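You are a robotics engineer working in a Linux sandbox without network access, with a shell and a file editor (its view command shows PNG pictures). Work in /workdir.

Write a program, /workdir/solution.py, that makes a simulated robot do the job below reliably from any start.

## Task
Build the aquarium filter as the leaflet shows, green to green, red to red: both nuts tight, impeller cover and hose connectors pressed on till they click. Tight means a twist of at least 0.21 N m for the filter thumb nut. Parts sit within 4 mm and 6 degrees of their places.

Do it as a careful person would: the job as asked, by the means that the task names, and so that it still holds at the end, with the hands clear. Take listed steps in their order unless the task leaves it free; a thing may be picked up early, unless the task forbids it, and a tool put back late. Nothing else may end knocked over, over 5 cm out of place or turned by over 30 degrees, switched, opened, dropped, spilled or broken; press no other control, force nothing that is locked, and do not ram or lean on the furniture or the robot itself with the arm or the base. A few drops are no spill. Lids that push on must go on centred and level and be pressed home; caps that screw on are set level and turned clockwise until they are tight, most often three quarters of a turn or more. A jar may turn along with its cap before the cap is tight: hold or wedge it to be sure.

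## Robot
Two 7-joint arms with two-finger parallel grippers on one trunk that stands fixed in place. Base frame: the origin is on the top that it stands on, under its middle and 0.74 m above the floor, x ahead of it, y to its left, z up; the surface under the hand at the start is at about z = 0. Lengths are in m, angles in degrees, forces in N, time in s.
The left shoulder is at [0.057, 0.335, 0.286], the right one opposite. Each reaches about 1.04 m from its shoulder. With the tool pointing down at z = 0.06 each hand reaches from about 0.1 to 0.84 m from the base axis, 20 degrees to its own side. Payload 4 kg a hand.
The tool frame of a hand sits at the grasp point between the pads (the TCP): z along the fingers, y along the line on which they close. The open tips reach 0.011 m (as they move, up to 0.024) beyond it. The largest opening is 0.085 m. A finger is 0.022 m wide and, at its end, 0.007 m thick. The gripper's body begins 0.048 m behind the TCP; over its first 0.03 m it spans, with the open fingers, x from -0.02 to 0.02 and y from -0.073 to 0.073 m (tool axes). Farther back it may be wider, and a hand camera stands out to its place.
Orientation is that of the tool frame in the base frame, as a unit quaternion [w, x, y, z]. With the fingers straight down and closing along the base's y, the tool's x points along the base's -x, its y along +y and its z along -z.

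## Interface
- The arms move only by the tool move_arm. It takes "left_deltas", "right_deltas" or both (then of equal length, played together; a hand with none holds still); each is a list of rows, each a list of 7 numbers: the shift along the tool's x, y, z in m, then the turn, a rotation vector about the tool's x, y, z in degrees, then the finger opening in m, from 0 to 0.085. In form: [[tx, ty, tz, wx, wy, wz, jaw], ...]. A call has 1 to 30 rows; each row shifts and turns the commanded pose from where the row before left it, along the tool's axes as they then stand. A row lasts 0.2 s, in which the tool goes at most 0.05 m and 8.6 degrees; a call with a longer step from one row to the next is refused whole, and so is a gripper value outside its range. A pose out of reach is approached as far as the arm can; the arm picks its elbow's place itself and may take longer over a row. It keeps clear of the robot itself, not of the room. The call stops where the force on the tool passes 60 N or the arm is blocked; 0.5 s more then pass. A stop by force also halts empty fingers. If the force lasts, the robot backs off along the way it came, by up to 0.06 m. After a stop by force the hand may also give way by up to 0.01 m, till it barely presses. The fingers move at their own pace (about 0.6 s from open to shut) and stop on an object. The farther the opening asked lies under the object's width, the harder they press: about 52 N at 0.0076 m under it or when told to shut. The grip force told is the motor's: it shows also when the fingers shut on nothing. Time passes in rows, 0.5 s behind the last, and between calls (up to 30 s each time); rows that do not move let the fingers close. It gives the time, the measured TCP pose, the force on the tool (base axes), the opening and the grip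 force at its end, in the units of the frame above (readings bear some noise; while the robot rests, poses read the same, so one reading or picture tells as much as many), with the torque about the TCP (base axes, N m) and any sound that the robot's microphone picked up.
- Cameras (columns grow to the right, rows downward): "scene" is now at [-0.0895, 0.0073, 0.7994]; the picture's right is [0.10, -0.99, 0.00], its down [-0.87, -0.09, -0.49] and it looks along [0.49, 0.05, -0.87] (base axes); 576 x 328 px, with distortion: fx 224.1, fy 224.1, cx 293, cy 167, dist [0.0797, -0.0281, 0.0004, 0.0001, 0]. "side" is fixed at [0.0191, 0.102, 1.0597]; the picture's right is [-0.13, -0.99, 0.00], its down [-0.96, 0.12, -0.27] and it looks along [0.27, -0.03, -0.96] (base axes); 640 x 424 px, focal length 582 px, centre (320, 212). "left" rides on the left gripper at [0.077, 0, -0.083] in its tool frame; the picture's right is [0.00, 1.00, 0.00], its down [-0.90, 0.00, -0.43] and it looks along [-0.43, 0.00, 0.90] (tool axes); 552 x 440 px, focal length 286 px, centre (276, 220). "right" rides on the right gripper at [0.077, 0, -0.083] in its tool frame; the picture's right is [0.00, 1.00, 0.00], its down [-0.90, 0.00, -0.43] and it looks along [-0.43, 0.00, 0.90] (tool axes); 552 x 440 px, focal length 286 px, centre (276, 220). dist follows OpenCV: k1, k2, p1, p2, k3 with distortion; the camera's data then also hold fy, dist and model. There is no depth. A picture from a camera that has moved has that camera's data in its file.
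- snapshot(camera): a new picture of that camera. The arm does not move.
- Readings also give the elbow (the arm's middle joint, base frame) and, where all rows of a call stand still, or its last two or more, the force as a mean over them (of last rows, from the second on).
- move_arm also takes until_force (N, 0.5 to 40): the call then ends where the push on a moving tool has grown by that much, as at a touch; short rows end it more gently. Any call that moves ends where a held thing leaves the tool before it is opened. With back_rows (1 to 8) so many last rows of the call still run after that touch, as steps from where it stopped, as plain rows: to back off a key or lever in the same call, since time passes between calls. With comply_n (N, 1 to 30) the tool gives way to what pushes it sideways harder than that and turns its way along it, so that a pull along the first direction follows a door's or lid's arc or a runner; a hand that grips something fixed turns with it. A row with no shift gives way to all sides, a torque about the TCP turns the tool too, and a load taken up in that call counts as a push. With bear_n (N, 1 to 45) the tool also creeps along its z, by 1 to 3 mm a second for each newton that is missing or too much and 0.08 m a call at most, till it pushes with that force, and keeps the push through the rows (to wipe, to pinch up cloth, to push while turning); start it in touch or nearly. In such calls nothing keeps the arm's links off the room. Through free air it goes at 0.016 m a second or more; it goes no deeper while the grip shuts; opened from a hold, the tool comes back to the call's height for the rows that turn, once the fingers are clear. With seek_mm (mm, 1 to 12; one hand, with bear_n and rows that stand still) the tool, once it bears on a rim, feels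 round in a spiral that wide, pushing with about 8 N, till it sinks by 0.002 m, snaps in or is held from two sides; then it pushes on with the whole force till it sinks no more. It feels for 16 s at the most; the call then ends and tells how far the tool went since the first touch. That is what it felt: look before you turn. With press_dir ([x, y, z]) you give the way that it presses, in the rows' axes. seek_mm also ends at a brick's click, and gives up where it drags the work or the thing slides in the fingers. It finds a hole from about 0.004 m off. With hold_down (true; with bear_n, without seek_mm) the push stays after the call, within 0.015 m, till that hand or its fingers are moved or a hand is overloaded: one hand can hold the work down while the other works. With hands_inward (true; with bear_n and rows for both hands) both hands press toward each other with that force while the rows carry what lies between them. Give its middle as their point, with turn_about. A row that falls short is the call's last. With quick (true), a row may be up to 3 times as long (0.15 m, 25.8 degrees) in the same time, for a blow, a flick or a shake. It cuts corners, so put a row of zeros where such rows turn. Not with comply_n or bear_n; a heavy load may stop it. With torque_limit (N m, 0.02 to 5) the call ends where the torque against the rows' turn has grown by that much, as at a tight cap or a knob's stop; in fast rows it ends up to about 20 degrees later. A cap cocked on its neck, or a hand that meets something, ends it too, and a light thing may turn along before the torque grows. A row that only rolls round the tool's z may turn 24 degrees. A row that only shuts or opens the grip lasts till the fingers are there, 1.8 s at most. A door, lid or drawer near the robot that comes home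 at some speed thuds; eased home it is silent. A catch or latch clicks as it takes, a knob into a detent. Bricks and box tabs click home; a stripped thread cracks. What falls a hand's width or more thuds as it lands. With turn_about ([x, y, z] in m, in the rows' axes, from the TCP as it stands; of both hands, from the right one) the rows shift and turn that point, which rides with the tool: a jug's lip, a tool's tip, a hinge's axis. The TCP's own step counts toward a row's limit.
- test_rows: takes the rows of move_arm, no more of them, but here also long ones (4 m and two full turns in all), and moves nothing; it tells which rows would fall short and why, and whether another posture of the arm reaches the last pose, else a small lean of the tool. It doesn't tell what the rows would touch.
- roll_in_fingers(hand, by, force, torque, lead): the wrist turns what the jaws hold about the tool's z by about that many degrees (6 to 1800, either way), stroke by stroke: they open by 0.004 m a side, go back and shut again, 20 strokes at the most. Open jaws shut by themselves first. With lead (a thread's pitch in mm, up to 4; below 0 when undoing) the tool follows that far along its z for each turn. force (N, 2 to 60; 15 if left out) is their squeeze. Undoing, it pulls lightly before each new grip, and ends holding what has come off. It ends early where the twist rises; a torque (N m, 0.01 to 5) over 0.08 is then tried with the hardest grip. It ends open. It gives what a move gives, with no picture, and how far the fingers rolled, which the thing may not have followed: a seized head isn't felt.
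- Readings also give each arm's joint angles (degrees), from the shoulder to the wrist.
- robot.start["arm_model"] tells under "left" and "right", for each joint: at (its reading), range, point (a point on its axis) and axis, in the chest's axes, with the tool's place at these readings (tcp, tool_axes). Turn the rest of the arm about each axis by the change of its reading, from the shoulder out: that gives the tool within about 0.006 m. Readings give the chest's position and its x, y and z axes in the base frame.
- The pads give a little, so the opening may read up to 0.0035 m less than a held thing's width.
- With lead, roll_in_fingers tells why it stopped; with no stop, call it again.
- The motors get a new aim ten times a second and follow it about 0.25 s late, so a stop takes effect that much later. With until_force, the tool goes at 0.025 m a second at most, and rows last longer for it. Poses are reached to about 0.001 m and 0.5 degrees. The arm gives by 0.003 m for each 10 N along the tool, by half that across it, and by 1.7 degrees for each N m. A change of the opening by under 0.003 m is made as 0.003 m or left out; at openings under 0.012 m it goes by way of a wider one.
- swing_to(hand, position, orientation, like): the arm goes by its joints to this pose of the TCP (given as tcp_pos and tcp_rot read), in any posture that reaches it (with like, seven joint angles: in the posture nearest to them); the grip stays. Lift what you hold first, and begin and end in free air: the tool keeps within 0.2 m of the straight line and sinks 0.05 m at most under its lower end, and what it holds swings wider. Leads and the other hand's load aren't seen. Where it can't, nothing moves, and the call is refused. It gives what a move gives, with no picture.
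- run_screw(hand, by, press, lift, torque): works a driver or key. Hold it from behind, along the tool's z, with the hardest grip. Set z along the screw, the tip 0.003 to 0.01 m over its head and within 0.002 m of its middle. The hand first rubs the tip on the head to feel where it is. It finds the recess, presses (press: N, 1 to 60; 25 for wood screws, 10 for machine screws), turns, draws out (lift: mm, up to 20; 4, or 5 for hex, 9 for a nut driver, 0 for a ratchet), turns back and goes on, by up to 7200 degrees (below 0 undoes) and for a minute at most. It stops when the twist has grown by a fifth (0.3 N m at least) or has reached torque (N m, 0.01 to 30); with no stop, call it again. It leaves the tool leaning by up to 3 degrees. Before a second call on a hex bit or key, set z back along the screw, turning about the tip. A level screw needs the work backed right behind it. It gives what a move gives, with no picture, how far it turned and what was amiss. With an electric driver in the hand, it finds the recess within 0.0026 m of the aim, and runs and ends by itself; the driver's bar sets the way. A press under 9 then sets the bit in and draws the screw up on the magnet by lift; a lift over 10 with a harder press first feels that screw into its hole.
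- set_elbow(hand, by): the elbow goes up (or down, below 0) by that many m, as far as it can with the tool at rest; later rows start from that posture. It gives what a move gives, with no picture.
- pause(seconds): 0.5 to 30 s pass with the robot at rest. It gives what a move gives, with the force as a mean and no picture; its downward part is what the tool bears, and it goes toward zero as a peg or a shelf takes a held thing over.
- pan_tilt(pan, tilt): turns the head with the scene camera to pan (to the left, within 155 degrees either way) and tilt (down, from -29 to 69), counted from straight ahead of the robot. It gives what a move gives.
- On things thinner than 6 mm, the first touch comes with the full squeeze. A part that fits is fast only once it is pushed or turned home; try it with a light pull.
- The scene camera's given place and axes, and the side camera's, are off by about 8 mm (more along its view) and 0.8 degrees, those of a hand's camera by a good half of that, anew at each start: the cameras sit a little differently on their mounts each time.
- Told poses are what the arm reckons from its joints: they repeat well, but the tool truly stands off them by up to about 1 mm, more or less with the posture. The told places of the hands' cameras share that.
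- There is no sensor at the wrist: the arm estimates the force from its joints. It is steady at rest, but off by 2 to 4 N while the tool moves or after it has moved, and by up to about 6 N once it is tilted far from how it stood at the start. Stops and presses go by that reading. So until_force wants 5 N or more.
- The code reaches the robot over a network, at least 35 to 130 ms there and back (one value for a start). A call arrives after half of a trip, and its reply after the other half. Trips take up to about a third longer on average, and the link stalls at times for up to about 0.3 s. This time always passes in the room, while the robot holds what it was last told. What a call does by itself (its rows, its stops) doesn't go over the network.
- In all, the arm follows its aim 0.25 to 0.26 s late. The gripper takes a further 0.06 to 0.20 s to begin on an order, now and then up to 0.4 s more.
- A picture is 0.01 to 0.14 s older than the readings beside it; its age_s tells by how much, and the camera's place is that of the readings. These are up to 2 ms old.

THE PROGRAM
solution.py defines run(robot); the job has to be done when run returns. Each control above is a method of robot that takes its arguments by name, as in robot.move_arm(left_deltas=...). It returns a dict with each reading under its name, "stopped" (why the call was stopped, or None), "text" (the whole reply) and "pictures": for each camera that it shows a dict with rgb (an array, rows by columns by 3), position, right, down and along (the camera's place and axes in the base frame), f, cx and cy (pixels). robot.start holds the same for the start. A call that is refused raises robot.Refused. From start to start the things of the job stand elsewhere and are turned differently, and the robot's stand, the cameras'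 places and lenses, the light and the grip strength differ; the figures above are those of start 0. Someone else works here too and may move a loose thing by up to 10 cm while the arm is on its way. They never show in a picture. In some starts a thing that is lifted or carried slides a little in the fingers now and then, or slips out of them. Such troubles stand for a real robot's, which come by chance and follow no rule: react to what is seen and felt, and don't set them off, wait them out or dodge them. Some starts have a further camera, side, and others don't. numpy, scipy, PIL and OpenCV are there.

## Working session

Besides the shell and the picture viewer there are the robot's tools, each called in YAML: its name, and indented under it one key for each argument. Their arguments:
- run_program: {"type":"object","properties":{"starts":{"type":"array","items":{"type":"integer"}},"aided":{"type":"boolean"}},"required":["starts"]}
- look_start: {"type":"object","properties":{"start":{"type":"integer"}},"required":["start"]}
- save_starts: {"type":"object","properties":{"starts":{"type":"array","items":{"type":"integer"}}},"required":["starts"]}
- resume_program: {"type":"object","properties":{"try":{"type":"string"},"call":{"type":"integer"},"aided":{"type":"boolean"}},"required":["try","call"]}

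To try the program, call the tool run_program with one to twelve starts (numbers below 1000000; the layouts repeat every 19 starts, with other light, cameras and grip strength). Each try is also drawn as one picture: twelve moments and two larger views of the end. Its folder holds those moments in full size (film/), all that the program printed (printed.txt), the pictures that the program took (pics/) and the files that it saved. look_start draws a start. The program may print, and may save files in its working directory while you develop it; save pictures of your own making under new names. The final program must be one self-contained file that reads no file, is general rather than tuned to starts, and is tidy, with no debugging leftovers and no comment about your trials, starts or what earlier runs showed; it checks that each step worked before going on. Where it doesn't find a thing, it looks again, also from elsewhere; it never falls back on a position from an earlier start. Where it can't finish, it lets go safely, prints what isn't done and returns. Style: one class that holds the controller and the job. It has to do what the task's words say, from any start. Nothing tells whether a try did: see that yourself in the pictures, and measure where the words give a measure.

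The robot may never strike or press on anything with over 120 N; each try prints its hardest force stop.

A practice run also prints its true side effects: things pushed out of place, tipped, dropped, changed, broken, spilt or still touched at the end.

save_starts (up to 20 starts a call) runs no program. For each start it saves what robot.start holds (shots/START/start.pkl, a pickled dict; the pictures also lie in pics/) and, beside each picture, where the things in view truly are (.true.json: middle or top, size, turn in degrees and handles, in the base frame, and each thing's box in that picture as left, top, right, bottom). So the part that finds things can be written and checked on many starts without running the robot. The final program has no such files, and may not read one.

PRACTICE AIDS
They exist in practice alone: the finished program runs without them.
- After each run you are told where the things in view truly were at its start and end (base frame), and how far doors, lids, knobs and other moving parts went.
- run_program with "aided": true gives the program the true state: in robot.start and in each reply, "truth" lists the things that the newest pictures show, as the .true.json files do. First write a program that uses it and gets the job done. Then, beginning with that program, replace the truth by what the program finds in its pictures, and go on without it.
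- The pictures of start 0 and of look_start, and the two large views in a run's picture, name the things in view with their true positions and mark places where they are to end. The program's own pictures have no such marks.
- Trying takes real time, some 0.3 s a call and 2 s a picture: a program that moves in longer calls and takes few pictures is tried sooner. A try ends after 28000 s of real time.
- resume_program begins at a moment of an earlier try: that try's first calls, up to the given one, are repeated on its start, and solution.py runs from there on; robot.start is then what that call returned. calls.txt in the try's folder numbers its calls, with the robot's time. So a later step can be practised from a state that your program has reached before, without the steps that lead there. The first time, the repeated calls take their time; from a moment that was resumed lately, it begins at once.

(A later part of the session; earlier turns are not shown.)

```bash
cd /workdir && wc -l src/*
```

```text
  209 src/a_geometry.py
   76 src/b_models.py
  136 src/c_fit.py
  190 src/d_find.py
   67 src/e_arm.py
  215 src/f_parts.py
  265 src/g_builder.py
  145 src/h_seeing.py
  476 src/i_job.py
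    4 src/z_run.py
 1783 total
```

```bash
cd /workdir && cat src/a_geometry.py src/b_models.py
```

```text
import functools
import itertools
import math
from types import SimpleNamespace as Record

import cv2
import numpy as np
from scipy import ndimage
from scipy.linalg import block_diag
from scipy.spatial.distance import cdist
from scipy.spatial.transform import Rotation

MM = 0.001
X, Y, Z = np.eye(3)


# ---------------------------------------------------------------- poses

def turn(axis, degrees):
    """Pose that turns about an axis through the origin."""
    return pose(rotation=cv2.Rodrigues(np.asarray(axis, float) * math.radians(degrees))[0])


def pose(x=0.0, y=0.0, z=0.0, rotation=None):
    result = np.eye(4)
    result[:3, 3] = x, y, z
    if rotation is not None:
        result[:3, :3] = rotation
    return result


def inverse(frame):
    return pose(*(-frame[:3, 3] @ frame[:3, :3]), frame[:3, :3].T)


def carry(frame, points):
    return np.asarray(points) @ frame[:3, :3].T + frame[:3, 3]


def nudge(twist):
    """Pose for a small shift (m) and rotation vector (rad)."""
    return pose(*twist[:3], cv2.Rodrigues(np.array(twist[3:], float))[0])


def twist_of(frame):
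    return np.r_[frame[:3, 3], Rotation.from_matrix(frame[:3, :3]).as_rotvec()]


def adjoint(frame):
    """Matrix that rewrites a twist given in the frame into the axes that the frame is given in."""
    result = np.kron(np.eye(2), frame[:3, :3])
    result[:3, 3:] = np.cross(frame[:3, 3], frame[:3, :3].T).T
    return result


def gap_between(first, second):
    """Distance (m) and angle (degrees) between two poses."""
    twist = twist_of(inverse(first) @ second)
    return np.linalg.norm(twist[:3]), math.degrees(np.linalg.norm(twist[3:]))


def rows_between(start, goal, count, jaw):
    """Rows that lead the tool straight from one pose to another."""
    twist = twist_of(inverse(start) @ goal)
    return [[*(twist[:3] @ nudge(twist * k / count)[:3, :3] / count).tolist(), *np.degrees(twist[3:] / count).tolist(), jaw]
            for k in range(count)]


def heading(vector):
    return math.degrees(math.atan2(vector[1], vector[0]))


def angle(first, second):
    return math.degrees(math.atan2(np.linalg.norm(np.cross(first, second)), np.dot(first, second)))


# ---------------------------------------------------------------- shapes (sizes in mm)

def span(size):
    return np.array((-size, size) if np.isscalar(size) else size, float) * MM


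def block(x, y, z, frame=np.eye(4), drawn=True):
    """Box; each extent is a range or a half size. Only drawn solids lend their edges to a fit."""
    ends = np.array([span(x), span(y), span(z)])
    return Record(frame=frame @ pose(*ends.mean(1)), half=np.diff(ends)[:, 0] / 2, radii=None, drawn=drawn)


def drum(z, radius, x=0, y=0, drawn=True):
    """Upright cylinder, or cone if two radii are given."""
    radii, ends = np.broadcast_to(np.array(radius, float) * MM, 2), span(z)
    half = np.array([radii.mean(), radii.mean(), (ends[1] - ends[0]) / 2])
    return Record(frame=pose(x * MM, y * MM, ends.mean()), half=half, radii=radii, drawn=drawn)


def ring(z, radius, x=0, y=0):
    """Circle on a level face: the rim of a hole or of a painted disc."""
    return drum((z, z), radius, x, y)


def corners(solid):
    return carry(solid.frame, solid.half * list(itertools.product((-1, 1), repeat=3)))


def outline(solid, step):
    """Points on a solid's edges, each with the normals of the two faces that meet there."""
    rows = []
    if solid.radii is None:
        for along, first, second in ((0, 1, 2), (1, 2, 0), (2, 0, 1)):
            count = max(1, round(2 * solid.half[along] / step))
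            places = np.outer((np.arange(count) + 0.5) * 2 / count - 1, np.eye(3)[along])
            for a, b in itertools.product((-1, 1), repeat=2):
                one, other = a * np.eye(3)[first], b * np.eye(3)[second]
                rows += [((place + one + other) * solid.half, one, other) for place in places]
    else:
        for side, radius in list(zip((-1, 1), solid.radii))[0 if solid.half[2] else 1:]:
            for phi in np.linspace(0, 2 * np.pi, max(12, round(2 * np.pi * radius / step)), endpoint=False):
                out = np.array([math.cos(phi), math.sin(phi), 0])
                rows.append((out * radius + side * solid.half[2] * Z, out, side * Z))
    rows = np.array(rows) @ solid.frame[:3, :3].T
    rows[:, 0] += solid.frame[:3, 3]
    return rows


def shape(*solids, step=2.0):
    """Union of solids with the sampled edges that show on it."""
    bodies = [solid for solid in solids if solid.half[2] > 0]
    made = Record(solids=solids, step=step * MM,
                  frames=np.array([inverse(solid.frame) for solid in bodies]),
                  halves=np.array([solid.half for solid in bodies]),
                  round=np.array([solid.radii is not None for solid in bodies]))
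    edges = [np.zeros((0, 3, 3))]
    for solid in solids:
        if solid.drawn:
            rows = outline(solid, made.step)
            if solid.half[2]:
                filled = sum(distance(made, rows[:, 0] + 0.3 * MM * (a * rows[:, 1] + b * rows[:, 2])) < 0
                             for a, b in ((1, 1), (1, -1), (-1, 1)))
                rows = rows[filled % 2 == 0]
            edges.append(rows)
    made.edges = np.concatenate(edges)
    made.corners = np.concatenate([corners(solid) for solid in bodies])
    return made


def lines(*ends, step=1.5):
    """Shape that consists of bare edges, each given by its two ends."""
    made, edges = shape(block(0.1, 0.1, 0.1), step=step), []
    for start, end in np.array(ends) * MM:
        length = np.linalg.norm(end - start)
        frame = Rotation.align_vectors([(end - start) / length], [Z])[0].as_matrix()
        edges += [(point, frame[:, 0], frame[:, 1]) for point in np.linspace(start, end, round(length / made.step))]
    made.edges = np.array(edges)
    return made


def skin(form, step=6 * MM):
    """Points all over a shape's surface."""
    low, high = form.corners.min(0), form.corners.max(0)
    axes = [np.linspace(a, b, 2 + int((b - a) / step)) for a, b in zip(low, high)]
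    points = np.stack(np.meshgrid(*axes), -1).reshape(-1, 3)
    return np.r_[points[np.abs(distance(form, points) + step / 2) < step * 0.51], form.edges[:, 0]]


def in_solids(form, points):
    """Points in the frame of each solid of a shape."""
    return points @ form.frames[:, :3, :3].transpose(0, 2, 1) + form.frames[:, None, :3, 3]


def distance(form, points):
    """Signed distance of points from a shape."""
    local = np.abs(in_solids(form, points))
    local[form.round, :, 0] = np.hypot(local[form.round, :, 0], local[form.round, :, 1])
    local[form.round, :, 1] = -1
    beyond = local - form.halves[:, None]
    return (np.linalg.norm(np.maximum(beyond, 0), axis=2) + np.minimum(beyond.max(2), 0)).min(0)


def hidden(form, points, eye, swell):
    """Which points the shape, swollen by so much, hides from the eye."""
    start = in_solids(form, points)
    way = in_solids(form, eye[None]) - start + 1e-12
    half = np.maximum(form.halves + swell, 1e-6)[:, None]
    one, other = (-half - start) / way, (half - start) / way
    enter, leave = np.minimum(one, other), np.maximum(one, other)
    flat, drift = start[form.round, :, :2], way[form.round, :, :2]
    a, b = (drift ** 2).sum(2), (flat * drift).sum(2)
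    root = np.sqrt(np.maximum(b ** 2 - a * ((flat ** 2).sum(2) - half[form.round, :, 0] ** 2), 0))
    enter[form.round, :, 0], leave[form.round, :, 0] = (-b - root) / a, (-b + root) / a
    return (np.maximum(enter.max(2), 0) < np.minimum(leave.min(2), 1)).any(0)


def edges_from(form, eye):
    """Edge points and their face normals that show from the eye, the sides of round solids included."""
    edges = [form.edges]
    for solid in form.solids:
        if solid.drawn and solid.radii is not None and solid.half[2] > form.step / 2:
            local = eye - solid.frame[:3, 3]
            spread = math.acos(min(1.0, solid.half[0] / (math.hypot(*local[:2]) + 1e-9)))
            count = max(1, round(2 * solid.half[2] / form.step))
            share = (np.arange(count)[:, None] + 0.5) / count
            for phi in math.atan2(local[1], local[0]) + np.array([-spread, spread]):
                out = np.array([math.cos(phi), math.sin(phi), 0])
                low, high = (out * solid.radii[:, None] + np.outer((-1, 1), Z) * solid.half[2])
                points = solid.frame[:3, 3] + low + share * (high - low)
                normals = np.broadcast_to([out, np.cross(Z, out)], (count, 2, 3))
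                edges.append(np.concatenate([points[:, None], normals], 1))
    edges = np.concatenate(edges)
    return edges[~hidden(form, edges[:, 0], eye, -0.25 * MM)]


EDGE_CONTRAST = 8.0
VIEW_SLACK = 0.5
ELBOW_SWINGS = np.tile(np.arange(-60, 61, 10), 2)
LEVEL = np.eye(4)
DOWN = pose(rotation=np.diag([-1.0, 1.0, -1.0]))
HANDS = ('left', 'right')
OTHER = {'left': 'right', 'right': 'left'}
PARKING = {'left': pose(0.15, 0.72, 0.42) @ turn(Z, -105) @ DOWN, 'right': pose(0.15, -0.72, 0.42) @ turn(Z, 105) @ DOWN}
OPEN = 0.085
BITE = 0.008
MOUNT = pose(0.077, 0, -0.083) @ turn(Y, -25.48) @ turn(Z, 90)
MOUNT_DOUBT = np.diag([0.003, 0.003, 0.007, *np.radians([0.4] * 3)])
BODY_MARGIN = 0.002
TRAVEL_HEIGHT = 0.2
SURVEY_HEIGHT = 0.42
SURVEY = [(0.25, 0.65, 180), (0.35, 0.7, -90), (0.3, 0.45, 0), (0.3, 0.38, 180), (0.55, 0.45, 180), (0.55, 0.12, 180),
          (0.25, 0.12, 180), (0.35, 0, 90), (0.25, 0.12, 0)]
GIVE = 0.0003
RIM = 0.07
SNAP_ON = ('cover', 'red connector', 'green connector')
PITCH = 2
THREAD = 1700
TIGHT = 0.3
TRIES = 9
KNOWN, WOOD, DARK, PALE, RED, ORANGE, YELLOW, GREEN, TEAL, BLUE = 2 ** np.arange(10)
WOOD_COLOUR = np.array([205, 160, 95], np.float32)
CELL = 0.004
MAP_CORNER, MAP_SIZE = np.array([-0.16, -0.96]), (240, 480)


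def fingertip(gap):
    """How far the fingertips reach beyond the TCP at an opening."""
    return math.sqrt(0.0575 ** 2 - (gap / 2 - 0.0057) ** 2) - 0.033


CASE = shape(block((-119, -100), 45, (0, 70)), block((100, 119), 45, (0, 70)),
             block(100, (-45, -41), (0, 70)), block(100, (41, 45), (0, 70)), block(100, 41, (0, 6), drawn=False),
             block((41, 100), 41, (6, 60)), drum((60, 68), 19.5, 71), ring(68, 16.5, 71),
             drum((70, 120), 3, -110), drum((70, 120), 3, 110),
             *[block((x - 1.5, x + 1.5), y, (6, 68)) for x in (-56.4, -48.2, -2.7, 5.5) for y in ((-41, -37.3), (37.3, 41))], step=3)
LID = shape(block(119, 45, (0, 36)), block(21.5, 6, (36, 55.5)), *[s for x in (-58, 58) for s in
            (drum((36, 47.5), 7.1, x), ring(36.7, 17.4, x), ring(47.5, 4.4, x))], ring(36, 4.1, -110), ring(36, 4.1, 110), step=3)
FOAM = shape(block(18.9, 38.9, (0.3, 89.3)), step=3)
CARBON = shape(block(15.2, 39.3, (0, 90)), step=3)
GRID = shape(block(2, 40, (0, 90)), step=3)
STAND = shape(block(65, 48, (0, 5)), drum((5, 22), 10.4, 45), ring(22, 8, 45),
              *[block((x - 1.5, x + 1.5), 35, (5, 26), drawn=False) for x in (-54.5, -45.5, -9.5, -0.5)], step=3)
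COVER = shape(drum((0, 20.5), 22), drum((20.5, 33), 8), ring(33, 5.3))
NUT = shape(drum((0, 4), 8), drum((4, 17), 13.75), ring(0, 3.5), ring(17, 3.5), step=1.5)
IMPELLER = shape(drum((0, 28), 7), drum((28, 30), 14.5), drum((30, 43), 4.9),
                 *[block(14.3, 1, (30, 43), turn(Z, a)) for a in (0, 60, 120)], step=1.5)
CONNECTOR = shape(drum((0, 22), 11.8), drum((22, 24.5), (11.8, 9), drawn=False), ring(0, 7.7), drum((24.5, 42), 6.7, drawn=False),
                  drum((42, 48), (7.6, 6.3), drawn=False), drum((29, 42), 7.6), ring(48, 6.3), ring(48, 4.7), step=1.5)


PADS = lines(*[((x0, side * y0, z0), (x1, side * y1, z1)) for side in (-1, 1) for x0, y0, z0, x1, y1, z1 in (
    (-11, 43.05, -25, -11, 43.05, 4), (-5, 43.05, 10.9, 5, 43.05, 10.9), (11, 44.3, -25, 11, 44.3, 5),
    (11, 49.55, -25, 11, 49.55, -5), (11, 45, -26.9, 11, 49, -26.9))])


@functools.lru_cache
def gripper(gap, whole=False):
    """The fingers and their linkage at an opening; whole, also the camera and the wrist."""
    tip, side = fingertip(gap) / MM, gap / 2 / MM
    boxes = [(11, (side, side + 7), (tip - 38, tip)), (8, (side + 7, side + 11), (tip - 40, tip - 9)),
             (19, (side + 2, side + 17), (tip - 60, tip - 39)), (14, (side, side + 30), (tip - 60, tip - 46))]
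    solids = [block(x, sorted(way * np.array(y)), z, drawn=False) for x, y, z in boxes for way in (-1, 1)]
    solids += [block(20, 73 - share * (42.5 - side), (-100, tip - depth), drawn=False)
               for depth, share in ((58, 0.68), (70, 0.48), (82, 0.3))]
    solids += [block(32, 42, (-140, -64), drawn=False)]
    if whole:
        solids += [block((30, 97), 18, (-108, -66), drawn=False), block((30, 84), 47, (-168, -125), drawn=False),
                   drum((-350, -120), 49, drawn=False)]
    return shape(*solids)
```

```bash
cd /workdir && cat src/c_fit.py src/d_find.py
```

```text
# ---------------------------------------------------------------- fitting shapes to pictures

def project(view, points):
    local = carry(inverse(view.frame), points)
    depth = np.maximum(local[..., 2:], 1e-4)
    return local[..., :2] / depth * view.focal + view.centre


def sample(image, pixels, outside=0.0):
    """Bilinear values of an image at an array of (column, row) places."""
    flat = pixels.reshape(-1, pixels.shape[-2], 2).astype(np.float32)
    values = cv2.remap(image, flat, None, cv2.INTER_LINEAR, borderValue=(outside,) * 3)
    return values.reshape(pixels.shape[:-1] + image.shape[2:])


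def visible(view, points):
    """Which points lie inside the picture with nothing known in front of them."""
    pixels, eye, middle = project(view, points), view.frame[:3, 3], points.mean(0)
    shown = ((pixels > 4) & (pixels < 2 * view.centre - 4)).all(1)
    sight = np.linspace(eye, middle, 30)
    for form, frame in view.hiders:
        back = inverse(frame)
        near = carry(back, sight)
        apart = np.maximum(form.corners.min(0) - near, near - form.corners.max(0)).max(1).min()
        if shown.any() and apart < np.ptp(points, axis=0).max():
            shown[shown] = ~hidden(form, carry(back, points[shown]), carry(back, eye), 0.5 * MM)
    return shown


def probe(form, frame, view, reach):
    """Looks across each visible edge of a posed shape for edges in the picture.

    Gives how far (pixels) each edge point moves across its edge for a twist of the shape in its own
    frame, and for each half pixel up to the reach the weight and exact offset of a picture edge.
    A crease between two faces in view often shows no contrast, so it has half the share of an outline.
    """
    to_camera = inverse(view.frame) @ frame
    edges = edges_from(form, inverse(to_camera)[:3, 3])
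    edges = edges[visible(view, carry(frame, edges[:, 0]))]
    if not len(edges):
        return None
    pixels, local = project(view, carry(frame, edges[:, 0])), carry(to_camera, edges[:, 0])
    lens = np.concatenate([np.broadcast_to(np.eye(2), (len(local), 2, 2)), -local[:, :2, None] / local[:, 2:, None]], 2)
    lens = lens * view.focal / local[:, 2:, None] @ to_camera[:3, :3]
    along = (lens @ np.cross(edges[:, 1], edges[:, 2])[..., None])[..., 0]
    length = np.linalg.norm(along, axis=1, keepdims=True) + 1e-9
    along /= length
    across = along[:, ::-1] * (1, -1)
    shift = np.einsum('ni,nij->nj', across, lens)
    crease = np.einsum('nij,nj->ni', edges[:, 1:] @ to_camera[:3, :3].T, local).max(1) < -0.03 * local[:, 2]
    offsets = np.arange(-reach - 1, reach + 1.1, 0.5)
    line = pixels[:, None] + offsets[:, None] * across[:, None]
    profile = sum(sample(view.image, line + step * along[:, None]) for step in (-1, 0, 1)) / 3
    slope = np.linalg.norm(profile[:, 2:] - profile[:, :-2], axis=2)
    before, here, after = slope[:, :-2], slope[:, 1:-1], slope[:, 2:]
    peak = (here > before) & (here >= after)
    exact = offsets[2:-2] + np.where(peak, 0.25 * (before - after) / np.minimum(before + after - 2 * here, -1e-6), 0)
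    return Record(moves=np.c_[shift, np.cross(edges[:, 0], shift)], across=across, offset=exact, pixels=pixels,
                  weight=peak * here ** 2 / (here ** 2 + EDGE_CONTRAST ** 2),
                  share=np.minimum(1, length[:, 0] * form.step / 3) * np.where(crease, 0.5, 1))


def search(probed, moves, reach):
    """Step, in units of its own spread, that lays the most edge points on picture edges."""
    rng = np.random.default_rng(0)
    pick = rng.permutation(len(moves))[:500]
    moves, share, weight = np.float32(moves[pick]), probed.share[pick], np.float32(probed.weight[pick])

    def rate(steps, blur):
        bell = np.exp(-0.5 * (np.arange(-8, 9) / 2 / blur) ** 2, dtype=np.float32)
        padded = np.pad(weight, ((0, 0), (8, 8)))
        field = np.max([value * padded[:, k:k + weight.shape[1]] for k, value in enumerate(bell)], 0)
        field[:, [0, -1]] = field.mean()
        bins = np.clip(2 * (np.float32(steps) @ moves.T + reach) + 0.5, 0, field.shape[1] - 1).astype(np.int32)
        return field[np.arange(len(moves)), bins] @ share / share.sum() - 0.004 * (steps ** 2).sum(-1)

    steps, seeds = 1.2 * rng.normal(size=(2500, moves.shape[1])), []
    steps = steps[np.argsort(-rate(steps, 1.8))]
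    while len(seeds) < 12 and len(steps):
        seeds.append(steps[0])
        steps = steps[np.linalg.norm((steps - steps[0]) * np.std(moves, 0), axis=1) > 1.5]
    best = np.array(seeds)
    for blur, size in ((1.4, 0.35), (1.0, 0.17), (0.7, 0.08)):
        trials = best[:, None] + size * rng.normal(size=(len(best), 80, moves.shape[1]))
        trials[:, 0] = best
        scores = rate(trials, blur)
        best = trials[np.arange(len(best)), scores.argmax(1)]
    return best[scores.max(1).argmax()]


def settle(moves, probed, so_far, widths):
    """Least squares step to the nearest picture edges, and how well each edge point then agrees."""
    step, so_far = np.zeros(moves.shape[1]), np.pad(so_far, (0, moves.shape[1] - len(so_far)))
    for width in widths:
        near = probed.weight * np.exp(-0.5 * ((probed.offset - (moves @ step)[:, None]) / width) ** 2)
        total = near.sum(1)
        weight = probed.share * total / (total + 0.15)
        aim = (near * probed.offset).sum(1) / (total + 1e-9)
        step = np.linalg.solve((moves.T * weight) @ moves + np.eye(len(step)), moves.T @ (weight * aim) - so_far)
    return step, near.max(1)


def merge(probes):
    return Record(**{key: np.concatenate([getattr(one, key) for one in probes])
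                     for key in ('moves', 'offset', 'weight', 'share')})


def fit(form, frame, views, freedom, reach=12):
    """Moves a shape onto its edges in the views, which may each be a little off the others.

    The rows of freedom are the twists, in the shape's frame, that it may make, each as large as it is unsure.
    Gives the pose, the share of the edges that agree, and how many edge points were in view.
    """
    so_far = np.zeros(len(freedom))
    for widths in (None, (1.5, 1.2, 1.0), (1.0, 0.8, 0.7, 0.7)):
        placed = frame @ nudge(so_far @ freedom)
        probes = list(filter(None, (probe(form, placed, view, 4 if widths else reach) for view in views)))
        if not probes:
            return Record(frame=frame, score=0.0, count=0)
        probed = merge(probes)
        moves = probed.moves @ freedom.T
        if widths:
            slack = VIEW_SLACK * (len(probes) > 1) * block_diag(*[one.across for one in probes])
            step, agree = settle(np.c_[moves, slack], probed, so_far, widths)
        else:
            step = search(probed, moves, reach)
        so_far = so_far + step[:len(so_far)]
    return Record(frame=frame @ nudge(so_far @ freedom), score=agree @ probed.share / probed.share.sum(), count=probed.share.sum())


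def loose(frame, shift, spin, lift=0.0, tip=0.0):
    """Freedom of a thing on a level top: shift and lift in m, spin and tip in degrees."""
    sizes = np.array([shift, shift, lift, *np.radians([tip, tip, spin])])
    return (np.kron(np.eye(2), frame[:3, :3]) * sizes[:, None])[sizes > 0]


# ---------------------------------------------------------------- finding things by their colours

def table_balance(images):
    """Gains that bring the table, which fills most of the pictures, to its usual colour."""
    pixels = np.concatenate([image[::4, ::4].reshape(-1, 3) for image in images])
    hue, strength, value = cv2.cvtColor(pixels[None] / 255, cv2.COLOR_RGB2HSV)[0].T
    return WOOD_COLOUR / np.median(pixels[(abs(hue - 35) < 12) & (abs(strength - 0.55) < 0.25) & (value > 0.25)], 0)


def colours_in(image):
    """The class of each pixel of a balanced picture."""
    hue, strength, value = cv2.split(cv2.cvtColor(cv2.GaussianBlur(image, (0, 0), 0.6) / 255, cv2.COLOR_RGB2HSV))
    table = np.quantile(np.r_[hue[(abs(hue - 36) < 12) & (strength > 0.35) & (value > 0.3)], [35] * 500], 0.3)
    vivid = strength + 0.42 * value
    rules = ((DARK, value < 0.2),
             (BLUE, (abs(hue - 212) < 17) & (strength > 0.55) & (strength * value > 0.22)),
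             (GREEN, (abs(hue - 122) < 30) & (strength > 0.4)),
             (TEAL, (abs(hue - 168) < 20) & (strength > 0.2)),
             (RED, (abs(hue - 188) > 175) & (strength > 0.4)),
             (ORANGE, (strength > 0.5) & (hue < np.where(vivid > 1.1, 33, 26))),
             (YELLOW, (hue > table + 5) & (hue < 65) & (vivid > 0.93)),
             (WOOD, (abs(hue - 40) < 20) & (strength > np.maximum(0.3, 0.8 - value / 2))),
             (DARK, value < 0.37))
    return np.select([rule for _, rule in rules], [colour for colour, _ in rules], PALE).astype(np.uint16)


def silhouette(view, form, frame):
    """Which pixels a posed shape covers."""
    mask = np.zeros(view.image.shape[:2], np.uint8)
    for solid in form.solids:
        points = carry(frame, outline(solid, 0.01)[:, 0] if solid.radii is not None else corners(solid))
        if (carry(inverse(view.frame), points)[:, 2] > 0.005).all():
            cv2.fillConvexPoly(mask, cv2.convexHull(np.rint(project(view, points)).astype(np.int32)), 1)
    return mask


def grown(mask, pixels):
    return cv2.dilate(mask.astype(np.uint8), np.ones((2 * pixels + 1,) * 2, np.uint8)) > 0


def level_map(view, values, height):
    """What a picture shows of a level plane, on the grid of the table's map; zero where it shows nothing."""
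    plane = np.array([[CELL, 0, MAP_CORNER[0]], [0, CELL, MAP_CORNER[1]], [0, 0, height], [0, 0, 1]])
    lens = np.array([[view.focal, 0, view.centre[0]], [0, view.focal, view.centre[1]], [0, 0, 1]])
    homography = lens @ (inverse(view.frame) @ plane)[:3]
    ahead = np.add.outer(np.arange(MAP_SIZE[1]) * homography[2, 1], np.arange(MAP_SIZE[0]) * homography[2, 0])
    flags = cv2.INTER_NEAREST | cv2.WARP_INVERSE_MAP
    return cv2.warpPerspective(values, homography, MAP_SIZE, flags=flags) * (ahead + homography[2, 2] > 0)


def count_views(views, colours, height):
    """For each cell of a level plane, how many views show one of the colours there, and how many show it at all."""
    shown = np.array([level_map(view, view.colours, height) for view in views])
    return ((shown & colours) > 0).sum(0), (shown > KNOWN).sum(0)


def guesses(sort, rest, views):
    """Poses at which cuts through a resting part lie on its colours while the space round them does not."""
    reach, cuts = round(sort.size / CELL) + 4, []
    for colours, points in sort.marks:
        points = carry(rest, points)
        for height in np.quantile(points[:, 2], (0.15, 0.85)):
            cut = np.zeros((2 * reach + 1,) * 2, np.float32)
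            near = np.rint(16 * (points[np.abs(points[:, 2] - height) < 0.006, :2] / CELL + reach))
            cv2.fillConvexPoly(cut, cv2.convexHull(near.astype(np.int32)), 1, shift=4)
            around = grown(cut, 3) & ~grown(cut, 1)
            hits, seen = count_views(views, colours, height)
            cuts.append((np.float32(hits / (seen + 0.5)), np.float32(cut / cut.sum() - 0.7 * around / around.sum())))
    yaws = range(0, 360, 10 if reach < 20 else 6)
    turns = [cv2.getRotationMatrix2D((reach, reach), -yaw, 1) for yaw in yaws]
    scores = np.array([sum(cv2.filter2D(votes, -1, cv2.warpAffine(cut, turned, cut.shape)) for votes, cut in cuts)
                       for turned in turns]) / len(cuts)
    best = scores.max(0)
    peaks = np.argwhere((best == cv2.dilate(best, np.ones((7, 7)))) & (best > 0.2))
    for row, column in sorted(peaks, key=lambda peak: -best[tuple(peak)])[:6]:
        place = pose(*MAP_CORNER + CELL * np.array([column, row])) @ turn(Z, yaws[scores[:, row, column].argmax()])
        yield best[row, column], place @ rest
        if len(sort.twins) == 1 or sort.round and abs(rest[2, 2]) < 0.9:
            yield best[row, column], place @ turn(Z, 180) @ rest


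def colours_at(view, points):
    """The colours that a view shows at points; zero where they are out of sight."""
    pixels = project(view, points)[None].astype(np.float32)
    return cv2.remap(view.colours, pixels, None, cv2.INTER_NEAREST)[0] * visible(view, points)


def views_on(sort, frame, views):
    """The views that show a posed part best, and the largest share of it that any of them shows."""
    points = carry(frame, sort.skin[::1 + len(sort.skin) // 40])
    shares = np.array([(colours_at(view, points) > KNOWN).mean() for view in views])
    worth = shares / [np.linalg.norm(view.frame[:3, 3] - frame[:3, 3]) for view in views]
    return [views[k] for k in np.argsort(-worth)[:5] if worth[k] >= 0.3 * worth.max()], shares.max()


def fill(sort, frame, views):
    """Share of a posed part and of its marks that the views show in the right colours."""
    shares = []
    for colours, points in sort.marks:
        inner = carry(frame, 0.8 * points[::1 + len(points) // 150] + 0.2 * points.mean(0))
        shown = np.concatenate([colours_at(view, inner) for view in views])
        shaded = colours | DARK if colours & PALE else colours
        shares.append((((shown & shaded) > 0).sum() + 3) / ((shown > KNOWN).sum() + 4))
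    return np.mean(shares)


def match(sort, frame, views, freedom, reach=12):
    """Fits a part near a pose on the views that show it best, and tells whether it is there."""
    views = views_on(sort, frame, views)[0]
    found = fit(sort.form, frame, views, freedom, reach)
    found.fill = fill(sort, found.frame, views)
    found.there = found.score > 0.42 and found.fill > 0.5
    found.worth = found.score + found.fill / 2
    return found


def play(sort, frame, shift, lift=0.0):
    """Freedom of a part to shift, to turn by as much as moves its outline that far, and to lean unless it stands flat."""
    spin = 0 if sort.round and abs(frame[2, 2]) > 0.9 else math.degrees(shift / sort.size)
    return loose(frame, shift, spin, lift, 0.05 if frame[2, 2] > 0.9 and frame[2, 3] < 0.003 else 1.5)


def best_of(matches):
    return max((found for found in matches if found.there), key=lambda found: found.worth, default=None)


def halo(sort, frame, views):
    """Share of the space round a posed part that the views show in the part's colours."""
    masks = [silhouette(view, sort.form, frame) for view in views]
    around = np.concatenate([view.colours[grown(mask, 6) & ~grown(mask, 2)] for view, mask in zip(views, masks)])
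    return ((around & sort.colours) > 0).sum() / ((around > 0).sum() + 1)


def hunt(sort, views, likely=()):
    """Looks for a part at the likely poses, and then all over the views in any way that it can lie."""
    def shown(frames):
        matches = [match(sort, frame, views, play(sort, frame, 0.004), 8) for frame in frames]
        return [found for found in matches if found.there and views_on(sort, found.frame, views)[1] > 0.15]

    found = best_of(shown(likely))
    if found and found.score > 0.55:
        return found
    ranked = sorted(((2 * score + fill(sort, frame, views_on(sort, frame, views)[0]), frame)
                     for rest in sort.rests for score, frame in guesses(sort, rest, views)), key=lambda guess: -guess[0])
    others = [other for other in shown(frame for _, frame in ranked[:10])
              if halo(sort, other.frame, views_on(sort, other.frame, views)[0]) < 0.45]
    return best_of(others + [found] if found else others)


def blank_out(view, balls):
    """Marks what the balls cover in a view as not shown."""
    local = carry(inverse(view.frame), balls[:, :3])
    for pixel, place, radius in zip(project(view, balls[:, :3]), local, balls[:, 3]):
        if place[2] > 0.12:
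            size = view.focal * radius * np.linalg.norm(place) / place[2] ** 2
            cv2.circle(view.colours, np.rint(pixel).astype(int).tolist(), round(size), 0, -1)


def wipe(views, sort, frame):
    """Marks a part as known in the views, so that it is not found again."""
    for view in views:
        view.colours[grown(silhouette(view, sort.form, frame), 2) & (view.colours > 0)] = KNOWN
        view.hiders.append((sort.form, frame))


def leftovers(views):
    """Balls on the surface of all else that stands on the table ahead of the robot and shows in the views."""
    heights, solid = np.arange(0.008, 0.3, 2 * CELL), []
    support = np.broadcast_to(MAP_CORNER[0] + CELL * np.arange(MAP_SIZE[0]) > 0, MAP_SIZE[::-1])
    for level, height in enumerate(heights):
        wood, seen = count_views(views, WOOD | YELLOW, height)
        free = wood + (height > 0.04) * count_views(views, KNOWN, height)[0]
        filled = (seen - wood >= 2) & (free <= 0.25 * (seen - wood))
        solid.append(support & (cv2.morphologyEx(np.uint8(filled), cv2.MORPH_OPEN, np.ones((3, 3))) > 0))
        support = grown(solid[-1], level % 2)
    solid = np.array(solid)[:, ::2, ::2]
    level, row, column = np.nonzero(solid & ~ndimage.binary_erosion(solid, border_value=1))
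    return np.c_[MAP_CORNER + 2 * CELL * np.c_[column, row], heights[level], np.full(len(level), CELL)]


def table_spots(views, feet):
    """Places that are surely on the table: among its things, or close by them where the views show bare wood."""
    hull = cv2.convexHull(np.float32(feet)[:, :2].copy())
    wood, seen = count_views(views, WOOD, 0)
    bare = cv2.blur(np.float32(wood > 0.5 * seen + 0.5), (31, 31))
    places = itertools.product(np.arange(0.1, 0.6, 0.03), np.arange(-0.8, 0.8, 0.03))
    return np.array([place for place in places
                     if cv2.pointPolygonTest(hull, place, True) > (-0.13 if bare[map_cells(np.array(place))] > 0.9 else 0)])
```

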